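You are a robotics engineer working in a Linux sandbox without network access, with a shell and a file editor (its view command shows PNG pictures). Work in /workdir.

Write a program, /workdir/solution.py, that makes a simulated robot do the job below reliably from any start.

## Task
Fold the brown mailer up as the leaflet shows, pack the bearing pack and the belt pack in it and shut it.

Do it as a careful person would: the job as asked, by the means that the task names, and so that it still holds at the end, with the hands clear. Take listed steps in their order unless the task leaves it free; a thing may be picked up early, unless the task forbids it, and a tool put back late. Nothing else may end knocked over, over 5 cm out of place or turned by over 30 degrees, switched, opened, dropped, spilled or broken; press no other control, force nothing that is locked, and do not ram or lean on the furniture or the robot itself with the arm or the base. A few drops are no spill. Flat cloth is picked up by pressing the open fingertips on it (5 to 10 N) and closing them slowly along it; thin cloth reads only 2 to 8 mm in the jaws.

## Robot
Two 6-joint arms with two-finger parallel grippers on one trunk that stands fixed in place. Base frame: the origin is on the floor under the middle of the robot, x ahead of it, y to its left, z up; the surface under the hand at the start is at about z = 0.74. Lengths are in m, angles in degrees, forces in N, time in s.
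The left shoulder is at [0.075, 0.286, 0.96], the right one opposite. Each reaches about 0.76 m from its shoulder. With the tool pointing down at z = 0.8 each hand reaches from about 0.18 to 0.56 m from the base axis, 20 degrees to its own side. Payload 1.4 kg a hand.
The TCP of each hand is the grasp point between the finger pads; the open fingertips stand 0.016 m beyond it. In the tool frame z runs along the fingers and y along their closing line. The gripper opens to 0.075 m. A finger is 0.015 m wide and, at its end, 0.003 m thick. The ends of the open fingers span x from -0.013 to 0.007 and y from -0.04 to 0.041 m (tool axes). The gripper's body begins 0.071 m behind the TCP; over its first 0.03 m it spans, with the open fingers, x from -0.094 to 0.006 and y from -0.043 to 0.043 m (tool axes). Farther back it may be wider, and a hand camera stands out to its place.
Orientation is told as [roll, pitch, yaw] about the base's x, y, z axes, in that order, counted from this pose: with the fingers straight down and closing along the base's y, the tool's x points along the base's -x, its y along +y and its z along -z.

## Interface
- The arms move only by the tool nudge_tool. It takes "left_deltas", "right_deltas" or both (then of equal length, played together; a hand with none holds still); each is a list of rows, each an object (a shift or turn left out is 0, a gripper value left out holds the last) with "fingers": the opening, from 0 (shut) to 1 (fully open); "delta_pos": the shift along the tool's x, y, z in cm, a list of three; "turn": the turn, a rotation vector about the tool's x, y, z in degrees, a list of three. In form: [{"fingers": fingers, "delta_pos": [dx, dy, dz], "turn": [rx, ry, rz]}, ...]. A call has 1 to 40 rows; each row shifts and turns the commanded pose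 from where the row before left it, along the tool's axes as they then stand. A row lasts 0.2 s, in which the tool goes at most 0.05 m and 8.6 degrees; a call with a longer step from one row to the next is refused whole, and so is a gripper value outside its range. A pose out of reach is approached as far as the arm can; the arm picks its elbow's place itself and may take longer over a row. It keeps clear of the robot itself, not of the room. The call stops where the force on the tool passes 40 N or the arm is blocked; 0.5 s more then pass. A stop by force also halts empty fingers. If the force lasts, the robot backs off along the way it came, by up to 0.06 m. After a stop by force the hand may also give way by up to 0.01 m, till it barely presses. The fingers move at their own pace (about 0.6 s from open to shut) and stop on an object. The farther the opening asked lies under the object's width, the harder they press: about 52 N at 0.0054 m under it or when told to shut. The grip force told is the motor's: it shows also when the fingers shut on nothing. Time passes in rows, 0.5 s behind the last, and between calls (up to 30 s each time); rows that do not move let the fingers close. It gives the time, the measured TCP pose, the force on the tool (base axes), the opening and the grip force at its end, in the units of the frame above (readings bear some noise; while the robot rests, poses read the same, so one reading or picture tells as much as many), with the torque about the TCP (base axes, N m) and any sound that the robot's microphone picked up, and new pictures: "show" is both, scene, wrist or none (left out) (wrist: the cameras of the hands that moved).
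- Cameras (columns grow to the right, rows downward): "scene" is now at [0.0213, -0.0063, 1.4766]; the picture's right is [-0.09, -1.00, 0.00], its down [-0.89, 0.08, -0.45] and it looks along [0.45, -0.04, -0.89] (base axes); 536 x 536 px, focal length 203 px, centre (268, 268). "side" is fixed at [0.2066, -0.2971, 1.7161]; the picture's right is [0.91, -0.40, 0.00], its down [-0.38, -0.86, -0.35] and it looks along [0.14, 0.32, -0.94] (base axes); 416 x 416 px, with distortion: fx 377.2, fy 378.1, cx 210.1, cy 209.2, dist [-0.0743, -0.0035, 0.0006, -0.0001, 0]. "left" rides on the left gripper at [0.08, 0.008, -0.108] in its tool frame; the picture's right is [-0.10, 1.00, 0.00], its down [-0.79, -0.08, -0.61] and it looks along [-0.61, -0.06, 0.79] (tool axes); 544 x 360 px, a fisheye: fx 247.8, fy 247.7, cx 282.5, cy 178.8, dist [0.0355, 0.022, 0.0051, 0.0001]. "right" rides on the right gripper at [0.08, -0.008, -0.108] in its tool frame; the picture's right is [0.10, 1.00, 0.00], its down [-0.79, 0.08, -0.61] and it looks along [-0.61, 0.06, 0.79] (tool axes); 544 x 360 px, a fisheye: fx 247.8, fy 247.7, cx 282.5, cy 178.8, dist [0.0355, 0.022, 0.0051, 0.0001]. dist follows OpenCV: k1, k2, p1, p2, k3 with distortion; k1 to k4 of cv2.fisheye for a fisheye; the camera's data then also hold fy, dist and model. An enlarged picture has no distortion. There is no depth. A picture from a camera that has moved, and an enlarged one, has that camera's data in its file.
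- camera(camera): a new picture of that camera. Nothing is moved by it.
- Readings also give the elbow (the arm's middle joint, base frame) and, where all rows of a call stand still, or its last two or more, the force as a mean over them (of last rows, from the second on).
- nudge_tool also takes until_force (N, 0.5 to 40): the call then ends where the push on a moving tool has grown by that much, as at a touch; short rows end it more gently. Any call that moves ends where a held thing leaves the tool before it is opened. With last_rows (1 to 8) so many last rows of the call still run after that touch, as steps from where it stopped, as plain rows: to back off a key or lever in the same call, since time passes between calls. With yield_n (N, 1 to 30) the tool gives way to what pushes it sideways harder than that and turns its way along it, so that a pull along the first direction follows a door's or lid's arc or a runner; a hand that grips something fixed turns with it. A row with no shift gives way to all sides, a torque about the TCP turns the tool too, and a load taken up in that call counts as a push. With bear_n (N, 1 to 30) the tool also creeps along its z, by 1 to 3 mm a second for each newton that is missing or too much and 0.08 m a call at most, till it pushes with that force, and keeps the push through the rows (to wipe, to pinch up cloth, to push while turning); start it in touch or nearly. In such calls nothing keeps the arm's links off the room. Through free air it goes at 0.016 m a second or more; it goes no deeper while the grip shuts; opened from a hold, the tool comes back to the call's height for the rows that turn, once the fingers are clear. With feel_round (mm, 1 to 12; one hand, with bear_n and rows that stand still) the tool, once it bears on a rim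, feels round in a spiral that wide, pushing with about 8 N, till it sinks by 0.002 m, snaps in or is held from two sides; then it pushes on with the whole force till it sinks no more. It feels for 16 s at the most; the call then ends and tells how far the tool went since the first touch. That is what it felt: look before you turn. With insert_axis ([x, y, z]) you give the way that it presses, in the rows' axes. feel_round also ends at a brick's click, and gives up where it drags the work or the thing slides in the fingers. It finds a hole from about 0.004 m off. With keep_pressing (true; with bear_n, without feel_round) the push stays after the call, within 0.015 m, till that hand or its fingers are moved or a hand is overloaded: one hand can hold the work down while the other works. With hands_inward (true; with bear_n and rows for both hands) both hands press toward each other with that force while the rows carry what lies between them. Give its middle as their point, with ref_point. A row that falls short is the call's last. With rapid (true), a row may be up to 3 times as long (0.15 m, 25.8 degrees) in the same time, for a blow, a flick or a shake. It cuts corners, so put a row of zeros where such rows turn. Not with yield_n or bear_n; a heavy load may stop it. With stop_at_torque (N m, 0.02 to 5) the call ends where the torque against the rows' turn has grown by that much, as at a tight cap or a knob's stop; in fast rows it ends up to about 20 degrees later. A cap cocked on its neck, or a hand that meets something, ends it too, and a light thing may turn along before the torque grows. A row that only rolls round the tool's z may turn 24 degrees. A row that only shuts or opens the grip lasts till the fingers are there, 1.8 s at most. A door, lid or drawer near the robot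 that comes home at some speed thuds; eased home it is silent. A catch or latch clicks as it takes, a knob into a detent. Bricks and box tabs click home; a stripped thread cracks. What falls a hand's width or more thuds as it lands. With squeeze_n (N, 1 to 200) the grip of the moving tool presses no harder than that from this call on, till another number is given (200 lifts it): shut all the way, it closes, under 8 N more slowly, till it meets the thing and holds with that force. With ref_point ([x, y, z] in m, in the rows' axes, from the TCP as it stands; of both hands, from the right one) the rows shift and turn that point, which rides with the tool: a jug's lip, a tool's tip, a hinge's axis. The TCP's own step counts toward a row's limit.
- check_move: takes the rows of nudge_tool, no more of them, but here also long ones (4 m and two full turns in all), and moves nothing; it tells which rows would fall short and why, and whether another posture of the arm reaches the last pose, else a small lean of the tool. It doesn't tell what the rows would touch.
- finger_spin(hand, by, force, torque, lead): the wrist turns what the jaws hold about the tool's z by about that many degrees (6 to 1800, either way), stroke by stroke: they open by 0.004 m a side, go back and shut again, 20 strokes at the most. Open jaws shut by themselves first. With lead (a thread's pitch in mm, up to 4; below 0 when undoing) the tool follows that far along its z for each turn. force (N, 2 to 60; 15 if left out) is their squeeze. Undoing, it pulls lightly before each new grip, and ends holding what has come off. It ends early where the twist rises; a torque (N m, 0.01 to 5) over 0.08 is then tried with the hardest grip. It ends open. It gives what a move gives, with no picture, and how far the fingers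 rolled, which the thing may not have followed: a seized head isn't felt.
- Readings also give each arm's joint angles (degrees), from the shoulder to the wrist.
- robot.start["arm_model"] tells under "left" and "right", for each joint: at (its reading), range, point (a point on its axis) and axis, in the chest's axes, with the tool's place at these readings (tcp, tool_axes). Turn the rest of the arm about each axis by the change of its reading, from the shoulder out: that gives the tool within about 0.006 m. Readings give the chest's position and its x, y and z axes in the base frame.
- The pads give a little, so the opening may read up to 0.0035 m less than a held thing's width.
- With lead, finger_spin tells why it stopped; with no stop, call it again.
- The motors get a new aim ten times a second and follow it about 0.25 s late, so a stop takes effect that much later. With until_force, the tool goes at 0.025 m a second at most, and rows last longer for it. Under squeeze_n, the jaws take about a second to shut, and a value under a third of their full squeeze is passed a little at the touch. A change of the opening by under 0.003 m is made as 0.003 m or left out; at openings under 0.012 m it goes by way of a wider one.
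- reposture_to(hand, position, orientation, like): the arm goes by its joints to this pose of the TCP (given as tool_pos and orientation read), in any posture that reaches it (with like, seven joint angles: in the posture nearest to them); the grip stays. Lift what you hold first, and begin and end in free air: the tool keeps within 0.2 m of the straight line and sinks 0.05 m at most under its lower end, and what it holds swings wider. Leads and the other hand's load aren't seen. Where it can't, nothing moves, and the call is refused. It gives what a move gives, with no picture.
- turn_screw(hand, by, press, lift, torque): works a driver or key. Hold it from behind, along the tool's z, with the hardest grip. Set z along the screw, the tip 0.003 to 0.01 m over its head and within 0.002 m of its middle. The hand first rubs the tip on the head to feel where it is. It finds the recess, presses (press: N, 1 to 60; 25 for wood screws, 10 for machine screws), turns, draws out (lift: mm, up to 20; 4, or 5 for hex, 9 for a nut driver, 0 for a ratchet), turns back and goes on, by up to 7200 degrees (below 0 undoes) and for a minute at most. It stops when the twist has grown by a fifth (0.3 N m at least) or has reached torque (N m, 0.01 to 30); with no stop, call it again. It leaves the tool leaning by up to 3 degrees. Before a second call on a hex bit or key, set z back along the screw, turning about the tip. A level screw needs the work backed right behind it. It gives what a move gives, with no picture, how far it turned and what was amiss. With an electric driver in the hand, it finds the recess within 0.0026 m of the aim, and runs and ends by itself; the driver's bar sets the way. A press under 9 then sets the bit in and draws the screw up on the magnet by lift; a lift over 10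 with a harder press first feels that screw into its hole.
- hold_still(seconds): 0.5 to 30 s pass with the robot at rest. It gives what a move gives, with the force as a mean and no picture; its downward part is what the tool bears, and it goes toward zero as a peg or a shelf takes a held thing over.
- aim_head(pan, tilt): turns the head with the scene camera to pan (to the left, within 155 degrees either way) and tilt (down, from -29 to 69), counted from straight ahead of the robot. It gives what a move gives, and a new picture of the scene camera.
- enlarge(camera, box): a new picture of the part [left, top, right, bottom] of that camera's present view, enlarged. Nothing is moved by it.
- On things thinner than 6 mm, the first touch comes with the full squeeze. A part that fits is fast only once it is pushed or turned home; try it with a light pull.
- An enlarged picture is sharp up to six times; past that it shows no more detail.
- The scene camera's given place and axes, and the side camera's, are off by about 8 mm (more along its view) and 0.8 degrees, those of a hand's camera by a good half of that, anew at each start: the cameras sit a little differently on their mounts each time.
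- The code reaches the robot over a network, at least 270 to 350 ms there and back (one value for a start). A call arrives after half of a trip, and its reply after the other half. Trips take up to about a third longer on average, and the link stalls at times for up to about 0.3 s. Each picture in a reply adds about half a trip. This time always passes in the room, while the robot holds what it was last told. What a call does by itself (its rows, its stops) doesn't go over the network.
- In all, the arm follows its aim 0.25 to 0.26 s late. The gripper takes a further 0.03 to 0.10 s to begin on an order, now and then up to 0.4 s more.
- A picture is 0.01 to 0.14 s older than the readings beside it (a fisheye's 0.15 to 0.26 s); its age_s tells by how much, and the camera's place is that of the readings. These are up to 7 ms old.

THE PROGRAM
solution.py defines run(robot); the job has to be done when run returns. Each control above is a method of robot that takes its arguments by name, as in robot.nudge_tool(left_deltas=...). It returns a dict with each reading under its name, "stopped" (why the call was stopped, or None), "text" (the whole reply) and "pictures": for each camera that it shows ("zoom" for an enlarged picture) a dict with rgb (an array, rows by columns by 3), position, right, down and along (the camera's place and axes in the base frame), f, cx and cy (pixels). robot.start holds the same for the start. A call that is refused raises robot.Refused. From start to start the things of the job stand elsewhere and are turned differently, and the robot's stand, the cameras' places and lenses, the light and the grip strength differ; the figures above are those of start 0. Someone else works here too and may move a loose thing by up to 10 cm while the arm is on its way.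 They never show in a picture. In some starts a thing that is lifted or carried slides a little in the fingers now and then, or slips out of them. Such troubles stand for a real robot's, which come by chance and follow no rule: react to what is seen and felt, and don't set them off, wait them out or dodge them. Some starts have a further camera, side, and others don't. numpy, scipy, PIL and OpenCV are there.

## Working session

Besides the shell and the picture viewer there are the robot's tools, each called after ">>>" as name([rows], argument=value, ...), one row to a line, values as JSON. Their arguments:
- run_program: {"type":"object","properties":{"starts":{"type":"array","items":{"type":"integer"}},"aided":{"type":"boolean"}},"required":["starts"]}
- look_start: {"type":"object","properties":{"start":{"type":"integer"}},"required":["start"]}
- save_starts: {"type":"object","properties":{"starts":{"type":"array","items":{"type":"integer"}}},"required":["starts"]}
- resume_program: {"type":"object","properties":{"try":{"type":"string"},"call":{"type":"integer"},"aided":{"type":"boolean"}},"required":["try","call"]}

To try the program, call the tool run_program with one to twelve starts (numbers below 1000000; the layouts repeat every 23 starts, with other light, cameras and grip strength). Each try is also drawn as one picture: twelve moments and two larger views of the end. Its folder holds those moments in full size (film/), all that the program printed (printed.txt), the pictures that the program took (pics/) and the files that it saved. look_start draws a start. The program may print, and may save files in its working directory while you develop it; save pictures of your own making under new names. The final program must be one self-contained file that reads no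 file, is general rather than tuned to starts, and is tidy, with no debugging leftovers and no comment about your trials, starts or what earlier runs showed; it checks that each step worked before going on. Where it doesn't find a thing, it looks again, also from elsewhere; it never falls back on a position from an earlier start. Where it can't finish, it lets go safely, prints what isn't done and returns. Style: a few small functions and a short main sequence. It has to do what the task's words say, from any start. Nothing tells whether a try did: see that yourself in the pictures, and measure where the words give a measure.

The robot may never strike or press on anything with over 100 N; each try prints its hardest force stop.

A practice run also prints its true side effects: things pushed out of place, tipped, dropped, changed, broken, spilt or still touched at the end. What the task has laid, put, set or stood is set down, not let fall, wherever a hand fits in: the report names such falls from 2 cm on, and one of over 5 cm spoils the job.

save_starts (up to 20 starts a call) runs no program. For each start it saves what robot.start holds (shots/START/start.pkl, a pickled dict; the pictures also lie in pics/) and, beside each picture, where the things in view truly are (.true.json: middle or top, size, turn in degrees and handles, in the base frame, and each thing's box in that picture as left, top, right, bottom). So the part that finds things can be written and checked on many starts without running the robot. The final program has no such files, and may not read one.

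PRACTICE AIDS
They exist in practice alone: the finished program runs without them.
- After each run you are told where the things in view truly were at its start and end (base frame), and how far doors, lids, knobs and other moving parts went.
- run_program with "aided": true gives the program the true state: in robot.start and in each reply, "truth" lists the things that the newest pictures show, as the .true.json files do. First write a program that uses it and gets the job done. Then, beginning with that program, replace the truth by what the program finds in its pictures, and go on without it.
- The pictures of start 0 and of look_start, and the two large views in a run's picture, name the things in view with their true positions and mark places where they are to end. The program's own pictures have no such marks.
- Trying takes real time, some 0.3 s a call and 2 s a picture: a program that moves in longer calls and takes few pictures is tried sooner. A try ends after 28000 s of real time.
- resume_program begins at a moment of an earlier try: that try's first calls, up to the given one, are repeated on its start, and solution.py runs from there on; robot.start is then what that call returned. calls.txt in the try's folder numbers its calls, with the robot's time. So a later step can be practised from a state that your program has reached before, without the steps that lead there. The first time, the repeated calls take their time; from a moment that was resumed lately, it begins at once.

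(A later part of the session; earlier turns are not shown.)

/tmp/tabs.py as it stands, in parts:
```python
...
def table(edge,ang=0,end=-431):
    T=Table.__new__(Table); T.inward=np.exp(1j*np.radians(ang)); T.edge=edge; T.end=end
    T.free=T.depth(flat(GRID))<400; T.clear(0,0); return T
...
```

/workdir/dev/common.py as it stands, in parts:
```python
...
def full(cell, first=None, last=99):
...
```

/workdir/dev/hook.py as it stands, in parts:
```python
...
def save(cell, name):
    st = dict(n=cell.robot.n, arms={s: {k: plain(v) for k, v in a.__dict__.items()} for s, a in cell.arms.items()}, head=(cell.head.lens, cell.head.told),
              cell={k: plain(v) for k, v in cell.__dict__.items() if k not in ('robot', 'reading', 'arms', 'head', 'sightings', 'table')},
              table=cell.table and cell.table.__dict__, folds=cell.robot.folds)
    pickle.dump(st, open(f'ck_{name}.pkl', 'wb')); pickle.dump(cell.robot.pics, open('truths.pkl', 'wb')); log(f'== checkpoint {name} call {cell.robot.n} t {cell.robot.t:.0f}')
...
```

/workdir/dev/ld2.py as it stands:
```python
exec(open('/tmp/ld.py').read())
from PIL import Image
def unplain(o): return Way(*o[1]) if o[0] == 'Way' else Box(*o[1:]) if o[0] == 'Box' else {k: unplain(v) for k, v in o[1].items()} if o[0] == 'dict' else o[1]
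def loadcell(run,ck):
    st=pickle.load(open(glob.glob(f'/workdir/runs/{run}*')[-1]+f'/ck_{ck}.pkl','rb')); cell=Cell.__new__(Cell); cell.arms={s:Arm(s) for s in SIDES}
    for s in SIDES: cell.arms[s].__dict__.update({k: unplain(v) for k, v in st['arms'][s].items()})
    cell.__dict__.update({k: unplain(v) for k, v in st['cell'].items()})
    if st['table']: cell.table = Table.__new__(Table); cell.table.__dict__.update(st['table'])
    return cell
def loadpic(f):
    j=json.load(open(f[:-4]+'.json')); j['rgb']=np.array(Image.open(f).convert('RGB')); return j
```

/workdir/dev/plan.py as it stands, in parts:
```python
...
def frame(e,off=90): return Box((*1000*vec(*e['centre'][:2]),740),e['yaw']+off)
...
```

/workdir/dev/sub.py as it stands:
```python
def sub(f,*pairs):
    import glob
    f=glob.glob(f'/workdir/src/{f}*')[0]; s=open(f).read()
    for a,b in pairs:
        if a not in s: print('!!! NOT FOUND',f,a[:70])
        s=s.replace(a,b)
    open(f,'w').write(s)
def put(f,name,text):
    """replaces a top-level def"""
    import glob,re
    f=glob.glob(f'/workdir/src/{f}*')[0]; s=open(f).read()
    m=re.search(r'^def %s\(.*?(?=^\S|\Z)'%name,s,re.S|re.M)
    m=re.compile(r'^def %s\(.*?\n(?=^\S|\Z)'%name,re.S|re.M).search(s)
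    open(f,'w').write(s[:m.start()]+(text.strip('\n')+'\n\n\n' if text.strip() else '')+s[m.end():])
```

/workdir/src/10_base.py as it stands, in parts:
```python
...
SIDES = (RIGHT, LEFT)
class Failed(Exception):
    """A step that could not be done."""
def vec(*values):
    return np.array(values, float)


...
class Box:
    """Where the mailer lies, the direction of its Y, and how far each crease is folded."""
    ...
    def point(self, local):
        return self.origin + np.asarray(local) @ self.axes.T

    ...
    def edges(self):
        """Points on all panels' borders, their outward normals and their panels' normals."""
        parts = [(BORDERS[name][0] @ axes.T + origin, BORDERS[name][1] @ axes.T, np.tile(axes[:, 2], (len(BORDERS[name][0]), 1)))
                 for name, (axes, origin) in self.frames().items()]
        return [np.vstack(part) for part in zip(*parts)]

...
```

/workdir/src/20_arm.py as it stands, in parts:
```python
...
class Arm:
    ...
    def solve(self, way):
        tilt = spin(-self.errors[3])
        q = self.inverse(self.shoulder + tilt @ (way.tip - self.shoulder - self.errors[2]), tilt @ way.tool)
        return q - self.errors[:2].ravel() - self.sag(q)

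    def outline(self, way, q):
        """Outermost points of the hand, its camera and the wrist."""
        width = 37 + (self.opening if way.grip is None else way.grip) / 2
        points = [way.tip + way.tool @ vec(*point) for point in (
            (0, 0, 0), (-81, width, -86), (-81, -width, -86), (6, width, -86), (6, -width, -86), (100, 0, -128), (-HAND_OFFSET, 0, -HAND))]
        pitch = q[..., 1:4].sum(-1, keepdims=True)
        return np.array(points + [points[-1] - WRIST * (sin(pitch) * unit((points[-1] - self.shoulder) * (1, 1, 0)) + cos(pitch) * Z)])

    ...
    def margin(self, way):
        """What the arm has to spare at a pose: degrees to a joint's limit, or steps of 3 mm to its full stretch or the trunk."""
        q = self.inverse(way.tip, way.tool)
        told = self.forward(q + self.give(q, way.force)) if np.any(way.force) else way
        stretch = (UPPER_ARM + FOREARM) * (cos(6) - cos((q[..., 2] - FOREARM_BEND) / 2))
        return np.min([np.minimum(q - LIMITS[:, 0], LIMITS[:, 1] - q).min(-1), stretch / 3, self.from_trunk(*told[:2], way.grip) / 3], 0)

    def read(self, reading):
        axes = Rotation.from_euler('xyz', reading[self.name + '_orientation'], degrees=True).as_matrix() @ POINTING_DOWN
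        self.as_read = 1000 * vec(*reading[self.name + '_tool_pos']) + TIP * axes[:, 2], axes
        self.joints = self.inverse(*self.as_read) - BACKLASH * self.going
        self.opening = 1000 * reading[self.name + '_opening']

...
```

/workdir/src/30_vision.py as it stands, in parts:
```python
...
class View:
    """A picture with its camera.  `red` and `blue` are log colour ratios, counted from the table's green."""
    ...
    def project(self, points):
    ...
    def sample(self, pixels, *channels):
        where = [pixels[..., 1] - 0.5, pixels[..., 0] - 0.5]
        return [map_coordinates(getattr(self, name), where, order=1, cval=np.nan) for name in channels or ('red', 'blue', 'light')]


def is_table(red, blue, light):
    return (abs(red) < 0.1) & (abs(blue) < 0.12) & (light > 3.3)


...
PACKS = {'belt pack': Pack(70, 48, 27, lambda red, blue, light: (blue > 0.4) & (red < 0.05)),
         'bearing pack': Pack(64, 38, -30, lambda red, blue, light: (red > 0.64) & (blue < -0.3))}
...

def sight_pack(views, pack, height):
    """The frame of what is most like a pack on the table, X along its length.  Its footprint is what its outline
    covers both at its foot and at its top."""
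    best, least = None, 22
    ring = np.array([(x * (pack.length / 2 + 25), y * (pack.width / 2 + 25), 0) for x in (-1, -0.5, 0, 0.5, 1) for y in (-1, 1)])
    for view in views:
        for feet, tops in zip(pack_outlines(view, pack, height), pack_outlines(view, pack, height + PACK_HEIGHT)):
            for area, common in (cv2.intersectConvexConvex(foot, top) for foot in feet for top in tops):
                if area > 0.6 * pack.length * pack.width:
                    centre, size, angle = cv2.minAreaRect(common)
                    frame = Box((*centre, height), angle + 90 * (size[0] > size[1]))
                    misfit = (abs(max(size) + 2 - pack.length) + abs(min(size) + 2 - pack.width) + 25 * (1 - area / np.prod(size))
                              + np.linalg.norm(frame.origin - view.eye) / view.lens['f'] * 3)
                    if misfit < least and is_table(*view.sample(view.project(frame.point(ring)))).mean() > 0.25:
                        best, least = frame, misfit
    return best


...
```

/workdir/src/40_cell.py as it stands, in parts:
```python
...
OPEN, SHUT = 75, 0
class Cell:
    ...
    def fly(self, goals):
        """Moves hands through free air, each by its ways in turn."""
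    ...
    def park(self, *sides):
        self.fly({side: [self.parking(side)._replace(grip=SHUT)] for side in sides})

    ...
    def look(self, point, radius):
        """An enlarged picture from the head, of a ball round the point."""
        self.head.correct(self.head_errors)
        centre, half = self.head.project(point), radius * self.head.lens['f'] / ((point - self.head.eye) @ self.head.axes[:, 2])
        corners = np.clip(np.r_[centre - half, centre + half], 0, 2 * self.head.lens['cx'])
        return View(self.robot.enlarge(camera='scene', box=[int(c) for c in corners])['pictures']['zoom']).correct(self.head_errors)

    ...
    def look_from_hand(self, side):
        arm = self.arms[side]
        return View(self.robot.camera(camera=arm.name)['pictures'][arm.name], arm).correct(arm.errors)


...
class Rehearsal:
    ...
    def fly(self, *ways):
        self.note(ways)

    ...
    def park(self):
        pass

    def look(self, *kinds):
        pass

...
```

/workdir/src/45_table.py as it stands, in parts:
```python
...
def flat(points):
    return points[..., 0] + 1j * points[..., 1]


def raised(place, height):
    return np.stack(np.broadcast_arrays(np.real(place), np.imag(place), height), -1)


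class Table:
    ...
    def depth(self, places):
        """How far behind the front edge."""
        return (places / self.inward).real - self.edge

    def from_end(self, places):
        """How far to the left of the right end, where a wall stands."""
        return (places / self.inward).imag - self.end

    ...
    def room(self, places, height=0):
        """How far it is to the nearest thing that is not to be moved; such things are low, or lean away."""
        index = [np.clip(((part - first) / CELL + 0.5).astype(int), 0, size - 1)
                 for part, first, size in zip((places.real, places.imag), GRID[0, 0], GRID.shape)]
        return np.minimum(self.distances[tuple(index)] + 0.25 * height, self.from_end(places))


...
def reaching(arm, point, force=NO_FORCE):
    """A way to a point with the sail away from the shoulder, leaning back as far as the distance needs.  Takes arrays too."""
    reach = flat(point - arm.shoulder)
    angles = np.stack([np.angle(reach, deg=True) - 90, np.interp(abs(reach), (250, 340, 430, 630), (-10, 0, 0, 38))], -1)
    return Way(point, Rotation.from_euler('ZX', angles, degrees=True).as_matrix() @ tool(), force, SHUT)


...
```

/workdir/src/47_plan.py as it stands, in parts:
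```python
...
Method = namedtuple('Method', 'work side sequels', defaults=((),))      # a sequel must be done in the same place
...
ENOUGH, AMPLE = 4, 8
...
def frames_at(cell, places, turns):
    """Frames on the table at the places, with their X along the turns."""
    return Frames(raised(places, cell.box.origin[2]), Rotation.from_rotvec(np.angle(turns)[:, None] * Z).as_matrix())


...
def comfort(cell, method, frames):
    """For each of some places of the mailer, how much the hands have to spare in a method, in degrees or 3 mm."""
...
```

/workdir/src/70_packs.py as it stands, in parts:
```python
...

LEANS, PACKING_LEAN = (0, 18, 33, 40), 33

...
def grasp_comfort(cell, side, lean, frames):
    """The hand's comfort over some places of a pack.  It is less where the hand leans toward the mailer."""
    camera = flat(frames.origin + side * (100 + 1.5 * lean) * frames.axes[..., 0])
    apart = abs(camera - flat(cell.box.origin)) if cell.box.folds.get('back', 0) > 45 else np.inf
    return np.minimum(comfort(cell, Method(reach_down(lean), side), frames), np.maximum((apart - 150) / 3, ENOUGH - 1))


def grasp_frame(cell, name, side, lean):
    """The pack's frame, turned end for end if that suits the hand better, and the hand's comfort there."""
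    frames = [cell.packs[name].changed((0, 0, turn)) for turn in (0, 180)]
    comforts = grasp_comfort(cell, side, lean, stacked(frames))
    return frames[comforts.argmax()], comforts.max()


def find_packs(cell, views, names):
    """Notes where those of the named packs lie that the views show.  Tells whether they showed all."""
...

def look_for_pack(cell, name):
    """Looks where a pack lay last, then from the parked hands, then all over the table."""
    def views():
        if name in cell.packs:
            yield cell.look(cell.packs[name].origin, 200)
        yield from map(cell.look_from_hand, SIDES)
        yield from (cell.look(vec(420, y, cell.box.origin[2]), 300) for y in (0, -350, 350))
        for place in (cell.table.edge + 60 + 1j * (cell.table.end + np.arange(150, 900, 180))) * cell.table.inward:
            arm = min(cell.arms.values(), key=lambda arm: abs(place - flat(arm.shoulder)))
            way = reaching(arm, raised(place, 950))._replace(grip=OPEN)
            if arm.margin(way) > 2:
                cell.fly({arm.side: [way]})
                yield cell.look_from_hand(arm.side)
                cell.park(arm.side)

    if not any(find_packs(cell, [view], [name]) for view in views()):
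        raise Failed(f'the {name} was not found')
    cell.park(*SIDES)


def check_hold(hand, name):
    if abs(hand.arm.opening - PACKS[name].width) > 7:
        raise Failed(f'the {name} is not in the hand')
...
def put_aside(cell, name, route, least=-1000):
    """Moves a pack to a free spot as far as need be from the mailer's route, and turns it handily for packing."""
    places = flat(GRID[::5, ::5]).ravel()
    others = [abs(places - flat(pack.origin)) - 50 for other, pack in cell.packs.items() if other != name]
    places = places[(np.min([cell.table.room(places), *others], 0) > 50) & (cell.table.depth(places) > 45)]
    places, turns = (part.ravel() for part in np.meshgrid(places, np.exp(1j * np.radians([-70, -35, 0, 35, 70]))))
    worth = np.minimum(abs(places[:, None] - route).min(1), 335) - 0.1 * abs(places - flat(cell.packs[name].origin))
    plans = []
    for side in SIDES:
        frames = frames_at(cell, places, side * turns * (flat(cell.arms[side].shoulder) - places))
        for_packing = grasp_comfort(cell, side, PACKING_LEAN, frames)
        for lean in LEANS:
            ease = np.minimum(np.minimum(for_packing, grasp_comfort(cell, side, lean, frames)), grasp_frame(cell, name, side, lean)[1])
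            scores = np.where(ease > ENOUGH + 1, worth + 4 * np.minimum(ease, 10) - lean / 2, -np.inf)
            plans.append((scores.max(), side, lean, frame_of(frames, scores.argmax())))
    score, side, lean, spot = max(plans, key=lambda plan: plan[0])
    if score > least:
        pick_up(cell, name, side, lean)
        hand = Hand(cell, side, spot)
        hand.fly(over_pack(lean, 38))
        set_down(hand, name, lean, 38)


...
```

View /workdir/runs/098_start120/film.png

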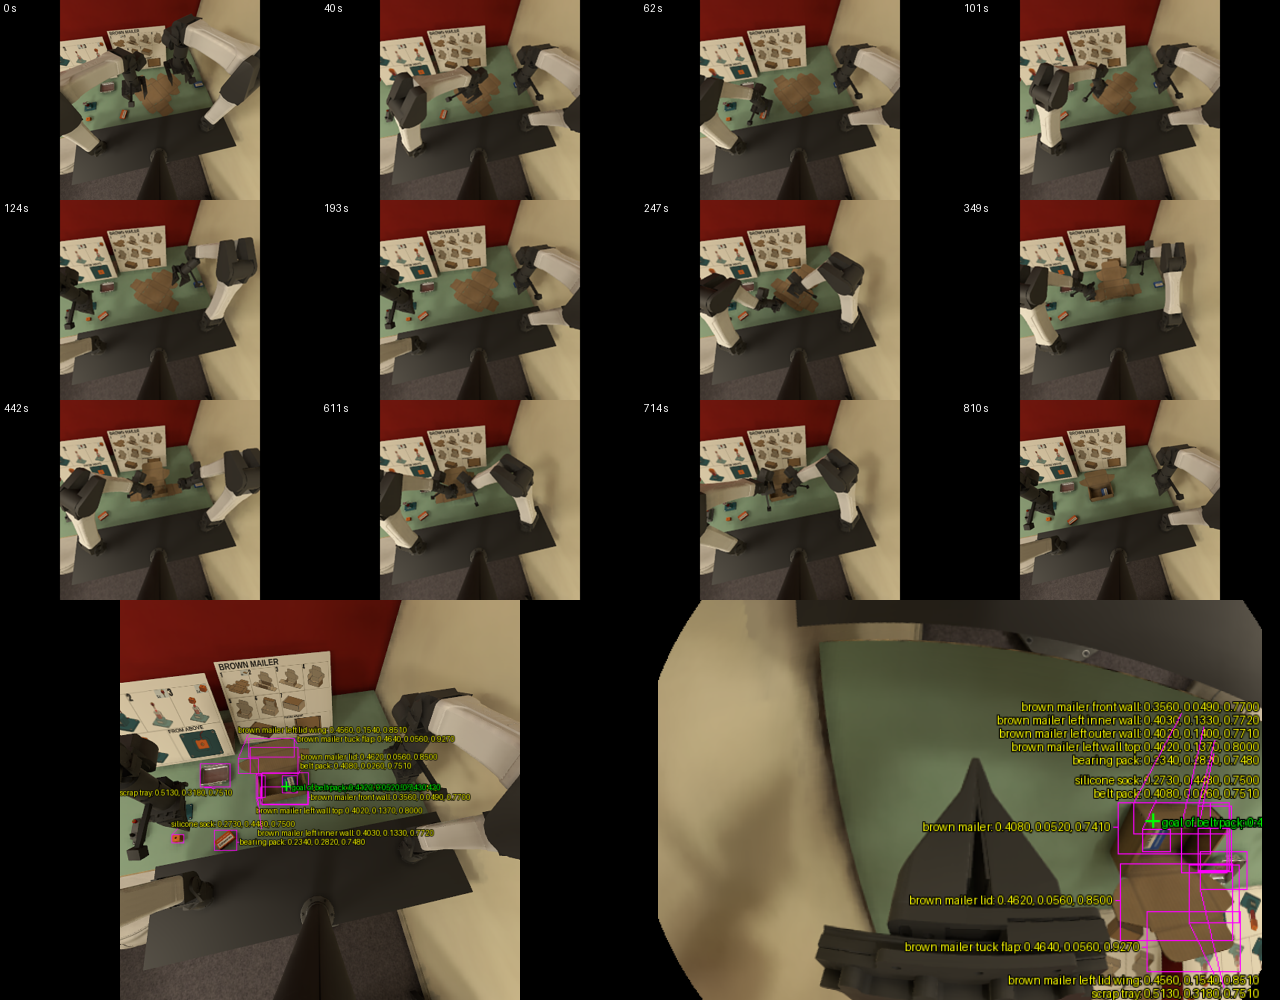

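```bash
cd /workdir; ls runs/098_start120 runs/098_start120/pics | tail -40; cut -c1-150 runs/098_start120/calls.txt | sed -n '1,3p;290,330p'; cat dev/pic.py
```

```text
330_left.json
330_left.png
334_zoom.json
334_zoom.png
335_zoom.json
335_zoom.png
336_zoom.json
336_zoom.png
338_zoom.json
338_zoom.png
340_zoom.json
340_zoom.png
342_zoom.json
342_zoom.png
346_zoom.json
346_zoom.png
347_zoom.json
347_zoom.png
348_zoom.json
348_zoom.png
350_zoom.json
350_zoom.png
352_zoom.json
352_zoom.png
354_zoom.json
354_zoom.png
359_zoom.json
359_zoom.png
360_zoom.json
360_zoom.png
361_zoom.json
361_zoom.png
363_zoom.json
363_zoom.png
365_zoom.json
365_zoom.png
367_zoom.json
367_zoom.png
371_zoom.json
371_zoom.png
1 1.3 s reposture_to
2 2.8 s reposture_to
3 3.1 s camera
290 774.2 s nudge_tool
291 774.5 s enlarge
292 776.2 s nudge_tool
293 776.5 s enlarge
294 778.2 s nudge_tool
295 778.6 s enlarge
296 780.3 s nudge_tool
297 781.8 s reposture_to
298 782.9 s reposture_to
299 783.2 s enlarge
300 784.1 s enlarge
301 784.6 s enlarge
302 786.3 s nudge_tool
303 786.7 s enlarge
304 788.4 s nudge_tool
305 788.7 s enlarge
306 790.4 s nudge_tool
307 790.8 s enlarge
308 792.4 s nudge_tool
309 793.9 s reposture_to
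310 795.0 s reposture_to
311 795.3 s enlarge
312 796.1 s enlarge
313 796.6 s enlarge
314 798.3 s nudge_tool
315 798.6 s enlarge
316 800.3 s nudge_tool
317 800.6 s enlarge
318 802.4 s nudge_tool
319 802.7 s enlarge
320 804.4 s nudge_tool
321 805.8 s reposture_to
322 806.8 s reposture_to
323 807.2 s enlarge
324 808.7 s reposture_to
325 809.7 s reposture_to
"""python3 dev/pic.py RUN c1,c2,..|a-b [cols w] : zoom pictures by call number -> /tmp/a.png"""
import sys,glob,os,numpy as np
from PIL import Image,ImageDraw
def bycall(run,kind='zoom'):
    d=glob.glob(f'/workdir/runs/{run}*')[0]
    calls=[int(l.split()[0].strip(':')) for l in open(d+'/calls.txt') if 'enlarge' in l]; pics=sorted(glob.glob(d+'/pics/*_zoom.png'))
    return dict(zip(calls[-len(pics):],pics))
if __name__=='__main__':
    items=[]; args=sys.argv[1:]
    while args and not (args[0].isdigit() and len(args[0])==1):
        m=bycall(args[0])
        for part in args[1].split(','):
            a,_,b=part.partition('-'); items+=[(f'{args[0][-2:]}:{n}',f) for n,f in m.items() if int(a)<=n<=int(b or a)]
        args=args[2:]
    cols=int(args[0]) if args else 3; w=int(args[1]) if len(args)>1 else 480
    W=Image.new('RGB',(cols*w,w*-(-len(items)//cols)))
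    for k,(n,f) in enumerate(items):
        i=Image.open(f).convert('RGB'); i=i.resize((w,int(i.height*w/i.width)),Image.LANCZOS)
        a=np.array(i)/255.; i=Image.fromarray((np.clip(a*1.25,0,1)**0.75*255).astype('uint8'))
        ImageDraw.Draw(i).text((3,3),n,fill=(255,255,0)); W.paste(i,((k%cols)*w,k//cols*w))
    W.save('/tmp/a.png'); print([n for n,_ in items])
```

```bash
cd /workdir; ls -ld --time-style=full-iso runs/098_*/film.png runs/098_*/solution.py src_098; cut -c1-150 runs/098_start120/calls.txt | sed -n '262,296p' | tr '\n' ';'; cat dev/f.py; cat dev/mk.py | head -90
```

```text
-rw-r--r-- 1 agent agent 1040685 1970-01-01 00:00:00.000000000 +0000 runs/098_start120/film.png
-rw-r--r-- 1 agent agent   94488 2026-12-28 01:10:38.018292565 +0000 runs/098_start120/solution.py
-rw-r--r-- 1 agent agent 1002823 1970-01-01 00:00:00.000000000 +0000 runs/098_start121/film.png
-rw-r--r-- 1 agent agent   94488 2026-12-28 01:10:37.926649209 +0000 runs/098_start121/solution.py
-rw-r--r-- 1 agent agent  976946 1970-01-01 00:00:00.000000000 +0000 runs/098_start122/film.png
-rw-r--r-- 1 agent agent   94488 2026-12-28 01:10:37.813606902 +0000 runs/098_start122/solution.py
-rw-r--r-- 1 agent agent 1020610 1970-01-01 00:00:00.000000000 +0000 runs/098_start128/film.png
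-rw-r--r-- 1 agent agent   94488 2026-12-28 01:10:38.118735795 +0000 runs/098_start128/solution.py
drwxr-xr-x 2 agent agent    4096 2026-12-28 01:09:44.731315391 +0000 src_098
262 726.0 s camera;263 727.7 s nudge_tool;264 731.6 s nudge_tool;265 732.0 s camera;266 735.0 s nudge_tool;267 736.9 s nudge_tool;268 738.4 s nudge_tool;269 742.3 s nudge_tool;270 742.6 s enlarge;271 744.7 s nudge_tool;272 746.7 s nudge_tool;273 749.6 s nudge_tool;274 751.2 s nudge_tool;275 753.2 s nudge_tool;276 756.7 s nudge_tool;277 757.0 s enlarge;278 757.9 s enlarge;279 758.4 s enlarge;280 758.8 s enlarge;281 760.5 s nudge_tool;282 763.8 s nudge_tool;283 764.1 s camera;284 768.2 s nudge_tool;285 769.2 s reposture_to;286 770.9 s reposture_to;287 771.2 s enlarge;288 772.0 s enlarge;289 772.5 s enlarge;290 774.2 s nudge_tool;291 774.5 s enlarge;292 776.2 s nudge_tool;293 776.5 s enlarge;294 778.2 s nudge_tool;295 778.6 s enlarge;296 780.3 s nudge_tool;def run(robot): full(begin(robot))
"""python3 dev/mk.py experiment.py [RUN checkpoint] -> solution.py (dev build)"""
import sys,glob,base64,zlib,pickle
src=''.join(open(f).read() for f in sorted(glob.glob('/workdir/src/*.py')))
state='None'
if len(sys.argv)>2:
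    run=glob.glob(f'/workdir/runs/{sys.argv[2]}*')[-1]; raw=open(f'{run}/ck_{sys.argv[3]}.pkl','rb').read()
    state=repr(base64.b64encode(zlib.compress(raw)).decode()); print('resume',run.split('/')[-1],'call',pickle.loads(raw)['n'])
out=src+open('/workdir/dev/hook.py').read()+f'\nSTATE = {state}\n'+open('/workdir/dev/common.py').read()+open(sys.argv[1]).read()
compile(out,'solution.py','exec'); open('/workdir/solution.py','w').write(out)
if len(sys.argv)>2:
    import os,types,traceback; os.chdir('/tmp'); g={}; exec(compile(out,'solution.py','exec'),g)
    import numpy as np,itertools; BP=np.array(list(itertools.product((-90,6),(-57,57),(-86,-112)))+list(itertools.product((72,104),(-22,22),(-110,-145)))); lowest=[99]
    worst=[99,None]; said=[]
    def play(self,steps,**kw):
        for s,st in steps.items():
            a=self.arms[s]
            for w in st:
                m=a.margin(w)
                low=(w.tip+BP@w.tool.T)[:,2].min()-740
                if low<lowest[0]: lowest[:]=round(low),a.name,self.box.local(w.tip).round()
                if m<worst[0]: worst[:]=m,(a.name,self.box.local(w.tip).round())
            a.aim=st[-1]; a.joints=a.solve(a.aim)
            g_=[w.grip for w in st if w.grip is not None]
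            if g_: a.opening=g_[-1]
    def check(self,side,ways):
        for w in ways:
            m=self.arms[side].margin(w)
            if m<2 and not said.append(1) and len(said)<5: print('UNREACHABLE',self.arms[side].name,self.box.local(w.tip).round(),self.arms[side].solve(w).round(), 'line',[f.lineno for f in traceback.extract_stack() if f.filename=='solution.py'])
    C=g['Cell']; C.play=play; C.check_reach=check; C.look=C.overview=C.track=C.look_from_hand=lambda *a,**k:None; g['drag_toward']=lambda c,goal:setattr(c,'box',Box_(goal.origin,goal.heading,c.box.folds)); Box_=g['Box']; g['find_packs']=g['look_for_pack']=lambda *a:True; flip=itertools.cycle((False,True)); g['is_packed']=lambda *a:next(flip); g['save']=g['J']=g['check_hold']=lambda *a,**k:None; g['Arm'].learn_lag=g['Hand'].check_grip=lambda *a:None
    try: g['run'](types.SimpleNamespace(start={},Refused=Exception))
    except Exception: print('DRY:',traceback.format_exc()[-500:])
    print('dry run: worst margin %.0f'%worst[0],worst[1],'lowest body',lowest)
```

```bash
cd /workdir && ls -ld --time-style=full-iso runs/098_*  runs/098_*/pics runs/097_* | cut -c30-; stat -c '%z %n' runs/098_*/film.png; python3 dev/pic.py 098_start120 280,287-289,291,293 3 420
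```

```text
6 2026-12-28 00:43:37.317615360 +0000 runs/097_start101
6 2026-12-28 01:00:15.745570522 +0000 runs/097_start82
6 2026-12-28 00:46:37.661607261 +0000 runs/097_start83
6 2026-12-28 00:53:07.469589755 +0000 runs/097_start91
6 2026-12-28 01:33:36.001480693 +0000 runs/098_start120
6 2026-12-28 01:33:02.606096942 +0000 runs/098_start120/pics
6 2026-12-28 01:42:38.657456323 +0000 runs/098_start121
6 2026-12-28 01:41:55.261528720 +0000 runs/098_start121/pics
6 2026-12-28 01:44:00.473452648 +0000 runs/098_start122
6 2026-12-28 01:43:19.737906474 +0000 runs/098_start122/pics
6 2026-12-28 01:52:19.909430219 +0000 runs/098_start128
8 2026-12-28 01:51:39.270978705 +0000 runs/098_start128/pics
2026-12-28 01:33:35.937480696 +0000 runs/098_start120/film.png
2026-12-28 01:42:38.525456329 +0000 runs/098_start121/film.png
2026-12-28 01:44:00.345452654 +0000 runs/098_start122/film.png
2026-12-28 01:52:19.825430223 +0000 runs/098_start128/film.png
['20:280', '20:287', '20:288', '20:289', '20:291', '20:293']
```

View /tmp/a.png

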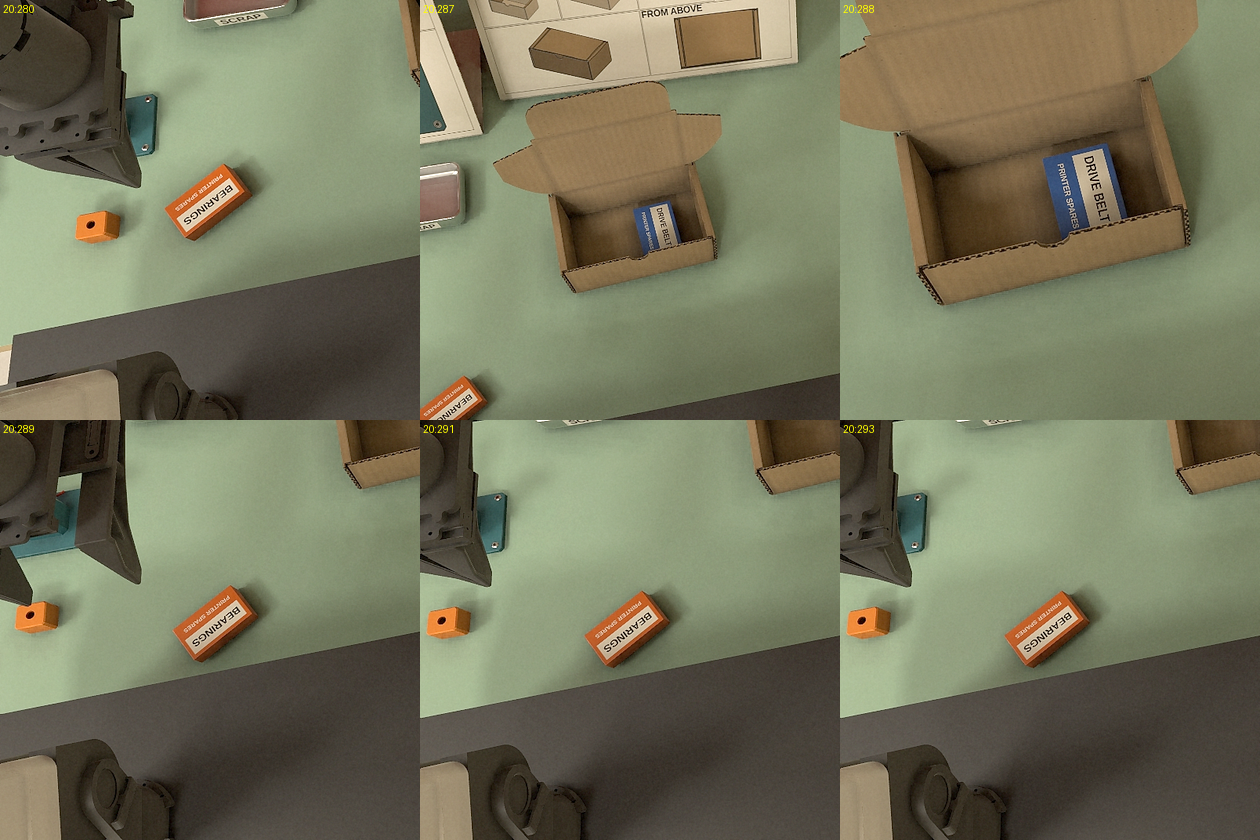

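```bash
cd /workdir && cat /tmp/ld.py; cat > /tmp/t8.py <<'EOF'
exec(open('/workdir/dev/ld2.py').read())
cell=loadcell('096_start74','j13')
print(cell.box.origin, cell.box.heading, cell.packs.keys(), cell.table.edge, cell.table.end)
name='bearing pack'
cell.box=Box((408,52,cell.box.origin[2]),4,cell.box.folds)
cell.packs={name:Box((234,282,cell.box.origin[2]),122+90)}
for side in SIDES:
    print(side,[(l,round(grasp_frame(cell,name,side,l)[1],1)) for l in (-30,-15,0,18,33,40,50)])
place, turns = flat(cell.packs[name].origin), np.exp(1j * np.radians(np.arange(0, 360, 15)))
ends = place + 75 * turns
print('room',cell.table.room(ends).round()); print('depth',cell.table.depth(ends).round())
for arm in cell.arms.values():
    frames = frames_at(cell, np.full(len(turns), place), arm.side * turns)
    print(arm.name, comfort(cell, Method(draw_pack, arm.side), frames).round())
EOF
python3 /tmp/t8.py
```

```text
import os,pickle,time,glob,json,sys; os.chdir('/tmp')
for f in sorted(glob.glob('/workdir/src/*.py')): exec(compile(open(f).read(),f,'exec'))
np.set_printoptions(precision=1,suppress=True,linewidth=200)
def loadviews(f):
    out=[]
    for lens,eye,axes,r,b,l in pickle.load(open(f,'rb')):
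        v=View.__new__(View); v.lens,v.eye,v.axes=lens,eye,axes; v.red,v.blue,v.light=(x.astype('float32') for x in (r,b,l)); out.append(v)
    return out
[389.3  -7.5 745.7] 1.704943669767937 dict_keys(['bearing pack']) 174.5 -483.0
1 [(-30, np.float64(-6.6)), (-15, np.float64(-7.3)), (0, np.float64(-10.1)), (18, np.float64(-6.5)), (33, np.float64(-0.9)), (40, np.float64(0.5)), (50, np.float64(3.0))]
-1 [(-30, np.float64(11.3)), (-15, np.float64(8.8)), (0, np.float64(5.7)), (18, np.float64(-1.3)), (33, np.float64(-5.7)), (40, np.float64(-6.9)), (50, np.float64(-7.9))]
room [128. 110.  90.  80.  76.  72.  73.  81.  97. 115. 134. 156. 173. 185. 197. 212. 221. 220. 217. 210. 201. 186. 165. 146.]
depth [134. 132. 124. 113.  97.  79.  60.  40.  22.   6.  -5. -13. -16. -13.  -5.   6.  22.  40.  60.  79.  97. 113. 124. 132.]
right [-10. -17. -27. -40. -52. -61. -49. -37. -24. -16. -24. -24. -24. -24. -24. -24. -18. -10.  -1.   2.  -1.  -1.  -1.  -8.]
left [-58. -49. -39. -29. -17. -22. -12. -10. -16. -23. -24. -24. -24. -24. -24. -23. -16. -10. -20. -14. -26. -37. -47. -56.]
```

```bash
cd /workdir && grep -n "" runs/098_start128/calls.txt | sed -n '335,440p' | cut -d: -f2 | sed 's/nudge_tool/n/;s/enlarge/E/;s/camera/C/;s/reposture_to/R/;s/ s / /' | tr '\n' ';'
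```

```text
335 935.9 E;336 939.2 n;337 939.6 C;338 943.0 n;339 944.8 n;340 945.1 C;341 947.1 n;342 949.4 n;343 949.8 C;344 952.4 n;345 953.5 R;346 954.6 R;347 955.0 E;348 955.9 E;349 956.5 E;350 957.2 C;351 957.9 C;352 958.6 E;353 959.2 E;354 959.9 E;355 963.3 n;356 963.6 C;357 967.1 n;358 968.8 n;359 969.1 C;360 971.1 n;361 973.4 n;362 973.8 C;363 976.4 n;364 977.5 R;365 978.6 R;366 979.0 E;367 980.0 E;368 980.6 E;369 981.3 C;370 981.9 C;371 982.7 E;372 983.3 E;373 984.0 E;374 987.3 n;375 987.7 C;376 991.1 n;377 992.9 n;378 993.3 C;379 995.3 n;380 997.7 n;381 998.0 C;382 1000.7 n;383 1001.8 R;384 1002.9 R;385 1003.3 E;386 1004.2 E;387 1004.8 E;388 1005.5 C;389 1006.2 C;390 1007.0 E;391 1007.6 E;392 1008.3 E;393 1011.7 n;394 1012.1 C;395 1015.5 n;396 1020.5 n;397 1020.9 C;398 1024.1 n;399 1026.0 n;400 1027.5 n;401 1033.0 n;402 1033.4 E;403 1035.5 n;404 1038.0 n;405 1040.9 n;406 1043.5 n;407 1045.3 n;408 1048.5 n;409 1048.9 E;410 1049.8 E;411 1055.2 n;412 1058.3 n;413 1059.5 n;414 1063.4 n;415 1066.3 n;416 1070.3 n;417 1070.7 E;418 1075.6 n;419 1078.3 n;420 1079.8 n;421 1080.2 E;422 1083.9 n;423 1088.2 n;424 1091.8 n;425 1098.5 n;426 1101.2 n;427 1104.6 n;428 1108.0 n;429 1113.0 n;430 1114.9 n;431 1119.6 n;432 1123.2 n;433 1127.6 n;434 1128.0 E;435 1129.2 E;436 1137.0 n;437 1140.1 n;438 1141.4 n;439 1145.2 n;440 1148.1 n;
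```

```bash
cd /workdir && cat > dev/anypic.py <<'EOF'
"""python3 dev/anypic.py RUN a-b,c [cols w]: all pictures by call number -> /tmp/a.png"""
import sys,glob,numpy as np
from PIL import Image,ImageDraw
def bycall(run):
    d=glob.glob(f'/workdir/runs/{run}*')[0]
    calls=[int(l.split()[0]) for l in open(d+'/calls.txt') if l.split()[-1] in('enlarge','camera','aim_head')]
    pics=sorted(glob.glob(d+'/pics/*.png'),key=lambda f:int(f.split('/')[-1].split('_')[0]))
    return dict(zip(calls[::-1],pics[::-1]))
if __name__=='__main__':
    m=bycall(sys.argv[1]); items=[]
    for part in sys.argv[2].split(','):
        a,_,b=part.partition('-'); items+=sorted((n,f) for n,f in m.items() if int(a)<=n<=int(b or a))
    cols,w=int(sys.argv[3]),int(sys.argv[4])
    W=Image.new('RGB',(cols*w,w*-(-len(items)//cols)))
    for k,(n,f) in enumerate(items):
        i=Image.open(f).convert('RGB'); i=i.resize((w,int(i.height*w/i.width)),Image.LANCZOS)
        ImageDraw.Draw(i).text((3,3),str(n),fill=(255,255,0)); W.paste(i,((k%cols)*w,k//cols*w))
    W.save('/tmp/a.png'); print([(n,f.split('/')[-1]) for n,f in items])
EOF
python3 dev/anypic.py 098_start128 387-397,375,378 4 380
```

```text
[(387, '439_zoom.png'), (388, '440_right.png'), (389, '441_left.png'), (390, '442_zoom.png'), (391, '443_zoom.png'), (392, '444_zoom.png'), (394, '446_right.png'), (397, '450_right.png'), (375, '427_right.png'), (378, '430_right.png')]
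```

View /tmp/a.png

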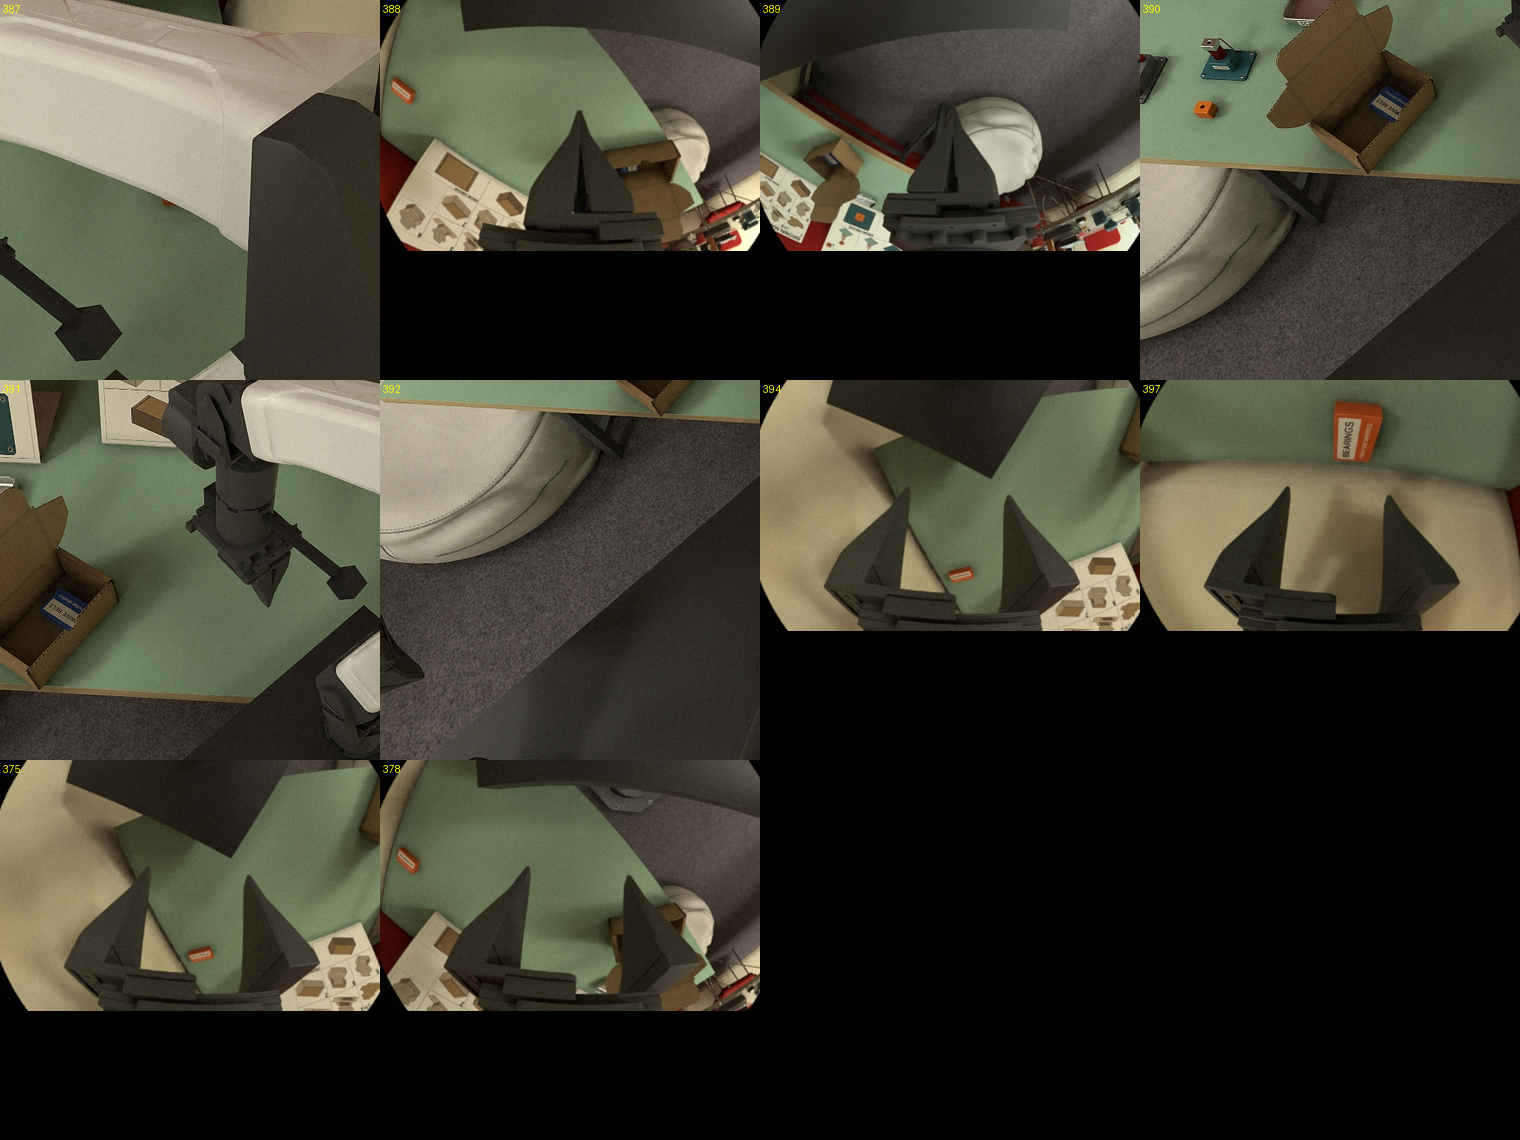

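```bash
cd /workdir && cat > /tmp/t9.py <<'EOF'
exec(open('/workdir/dev/ld2.py').read())
import inspect
src=open('/workdir/src/30_vision.py').read()
s=src[src.index('def sight_pack'):src.index("Match = ")].replace("                    if misfit <","                    print('   ',np.round(centre),np.round(size),round(angle),'misfit %.1f'%misfit,'ring %.2f'%is_table(*view.sample(view.project(frame.point(ring)))).mean())\n                    if misfit <")
exec(s)
for f in ('440_right','427_right','430_right','446_right','450_right'):
    print(f); v=View(loadpic(f'/workdir/runs/098_start128/pics/{f}.png')); r=sight_pack([v],PACKS['bearing pack'],741); print(v.eye, r and r.origin)
EOF
python3 /tmp/t9.py
```

```text
440_right
    [ 276. -751.] [59. 32.] 45 misfit 18.4 ring 0.80
    [474.   2.] [93. 75.] 0 misfit 88.5 ring 0.10
    [ 276. -751.] [59. 32.] 45 misfit 18.4 ring 0.80
[ 142.9 -309.7 1052.8] [ 275.8 -750.8  741. ]
427_right
    [ 283. -746.] [59. 32.] 45 misfit 18.0 ring 0.70
    [ 283. -746.] [59. 32.] 45 misfit 18.0 ring 0.70
[  92.7 -384.9 1084.5] [ 283.3 -746.2  741. ]
430_right
    [448.  27.] [195.  83.] 42 misfit 197.2 ring 0.10
[ 187.3 -314.6 1084. ] None
446_right
    [ 283. -746.] [59. 32.] 45 misfit 15.4 ring 0.70
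    [ 283. -746.] [59. 32.] 45 misfit 15.4 ring 0.70
[  91.9 -384.2 1084.9] [ 283.3 -746.2  741. ]
450_right
    [ 283. -739.] [70. 42.] 45 misfit 17.8 ring 1.00
    [ 283. -739.] [70. 42.] 45 misfit 17.8 ring 1.00
    [ 283. -739.] [70. 42.] 45 misfit 17.8 ring 1.00
[ 367.5 -626.8  873.6] [ 283.3 -738.8  741. ]
```

```bash
cd /workdir && python3 - <<'EOF'
exec(open('/workdir/dev/sub.py').read())
sub('30',('''    covers both at its foot and at its top."""
    best, least = None, 22
''','''    covers both at its foot and at its top.  A coarse view may be further off the pack's size, but counts for less."""
    best, least = None, np.inf
'''),
('''                    misfit = (abs(max(size) + 2 - pack.length) + abs(min(size) + 2 - pack.width) + 25 * (1 - area / np.prod(size))
                              + np.linalg.norm(frame.origin - view.eye) / view.lens['f'] * 3)
                    if misfit < least and is_table(*view.sample(view.project(frame.point(ring)))).mean() > 0.25:
                        best, least = frame, misfit
''','''                    off = abs(max(size) + 2 - pack.length) + abs(min(size) + 2 - pack.width) + 25 * (1 - area / np.prod(size))
                    pixel = np.linalg.norm(frame.origin - view.eye) / view.lens['f']
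                    if off < min(16 + 5 * pixel, least - 3 * pixel) and is_table(*view.sample(view.project(frame.point(ring)))).mean() > 0.25:
                        best, least = frame, off + 3 * pixel
'''))
put('70','look_for_pack','''def look_for_pack(cell, name):
    """Looks for a pack from the head and the parked hands, then from above where it lay last and all along the table."""
    table, level = cell.table, cell.box.origin[2]
    last = [flat(cell.packs[name].origin)] if name in cell.packs else []

    def views():
        yield from (cell.look(raised(place, level), 200) for place in last)
        yield from map(cell.look_from_hand, SIDES)
        yield from (cell.look(vec(420, y, level), 300) for y in (0, -350, 350))
        for place in (*last, *(table.edge + 120 + 1j * (table.end + np.arange(150, 900, 180))) * table.inward):
            arm = min(cell.arms.values(), key=lambda arm: abs(place - flat(arm.shoulder)))
            reach = place - flat(arm.shoulder)
            way = reaching(arm, raised(flat(arm.shoulder) + reach * max(1 - 70 / abs(reach), 165 / abs(reach)), level + 210))._replace(grip=OPEN)
            if arm.margin(way) > 2 and table.from_end(flat(arm.outline(way, arm.solve(way)))).min() > 10:
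                cell.fly({arm.side: [way]})
                yield cell.look_from_hand(arm.side)
                cell.park(arm.side)

    if not any(find_packs(cell, [view], [name]) for view in views()):
        raise Failed(f'the {name} was not found')
    cell.park(*SIDES)
''')
sub('70',("LEANS, PACKING_LEAN = (0, 18, 33, 40), 33","LEANS, PACKING_LEAN = (-20, 0, 18, 33, 40), 33"),
('''            ease = np.minimum(np.minimum(for_packing, grasp_comfort(cell, side, lean, frames)), grasp_frame(cell, name, side, lean)[1])
            scores = np.where(ease > ENOUGH + 1, worth + 4 * np.minimum(ease, 10) - lean / 2, -np.inf)
''','''            here, there = grasp_frame(cell, name, side, lean)[1], np.minimum(for_packing, grasp_comfort(cell, side, lean, frames))
            scores = np.where((here > 1.5) & (there > ENOUGH + 1), worth + 4 * np.minimum(there, 10) + 8 * min(here, 10) - abs(lean) / 2 - 80, -np.inf)
'''))
EOF
cat > /tmp/t10.py <<'EOF'
exec(open('/workdir/dev/ld2.py').read())
cell=loadcell(sys.argv[1],'j13'); name='bearing pack'; z=cell.box.origin[2]
print(cell.box.origin,cell.table.edge,cell.table.end)
xs=np.arange(60,640,25); ys=np.arange(500,-850,-25); angs=np.arange(0,180,20)
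P=(xs[:,None]+1j*ys).ravel()
ok=(cell.table.room(P)>30)&(cell.table.depth(P)>20)&(abs(P[:,None]-flat(cell.box.edges()[0])).min(1)>35)
Q=P[ok]; best=np.full((len(Q),len(angs)),-99.); 
for k,a in enumerate(angs):
  for flip in (0,180):
    fr=frames_at(cell,Q,np.full(len(Q),np.exp(1j*np.radians(a+flip))))
    for side in SIDES:
        for lean in LEANS: best[:,k]=np.maximum(best[:,k],grasp_comfort(cell,side,lean,fr))
can=np.zeros(len(Q),bool); turns=np.exp(1j*np.radians(np.arange(0,360,15)))
for t in turns:
    ends=Q+75*t
    free=(cell.table.room(ends) > 35) & (cell.table.depth(ends) > 35) & (abs(ends[:, None] - flat(cell.box.edges()[0])).min(1) > 35)
    for arm in cell.arms.values(): can|=free&(comfort(cell,Method(draw_pack,arm.side),frames_at(cell,Q,np.full(len(Q),arm.side*t)))>1)
ch=np.full(len(P),' '); bad=(best<=1.5).sum(1)
ch[ok]=[('.' if b==0 else 'd' if c else str(b)) for b,c in zip(bad,can)]
print('    '+''.join('|' if y%100==0 else ' ' for y in ys))
for x,row in list(zip(xs,ch.reshape(len(xs),-1)))[::-1]: print('%3d '%x+''.join(row))
EOF
time python3 /tmp/t10.py 096_start74; python3 /tmp/t10.py 097_start82
```

```text
[389.3  -7.5 745.7] 174.5 -483.0
    |   |   |   |   |   |   |   |   |   |   |   |   |   | 
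635                                ddddddd9               
610             dddd             dddddddddd               
585             dddddddddddddddddddd.dddddd               
560   988      ddddddd.....dddd........dddd               
535            d........................ddd               
510            d.........................dd               
485            ..........................dd               
460    dd     .....            ..........dd               
435     dd.. .....             ..........dd               
410      ..........           ...........dd               
385       ..........   ....   ...........dd               
360       ..........          ...........dd               
335       ..........          ...........dd               
310 3    ...........         ...........ddd               
285     dd..............................ddd               
260      .1............................1ddd               
235     ...............................236d               
210 .14544444444444444444444444444444455689               
185                                                       
160                                                       
135                                                       
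110                                                       
 85                                                       
 60                                                       
[ 459.2 -143.2  743.3] 337.0874755694605 -374.05948724768365
    |   |   |   |   |   |   |   |   |   |   |   |   |   | 
635                44466566dddddddddddddddd               
610                 4433dddddddddddddddddddd              
585                  21ddddddd2d1ddd.dddddddd             
560                   .....d111     ......dddd            
535                    .....        .........dd           
510                                ............d          
485                            .   .............d         
460                         ....   ..............d      99
435                                 ..............d   ddd7
410                                .................ddddd7
385                              ....................ddddd
360                           .......................dd   
335                            ......................dd   
310                             .....................ddd  
285                              ....................dd   
260                               ..................dd    
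235                                ................dd     
210                                 44444321......dd      
185                                      6532..dddd       
160                                       9653dddd        
135                                          53dd         
110                                           6           
 85                                                       
 60                                                       
real	0m2.047s
user	0m2.039s
sys	0m0.125s
```

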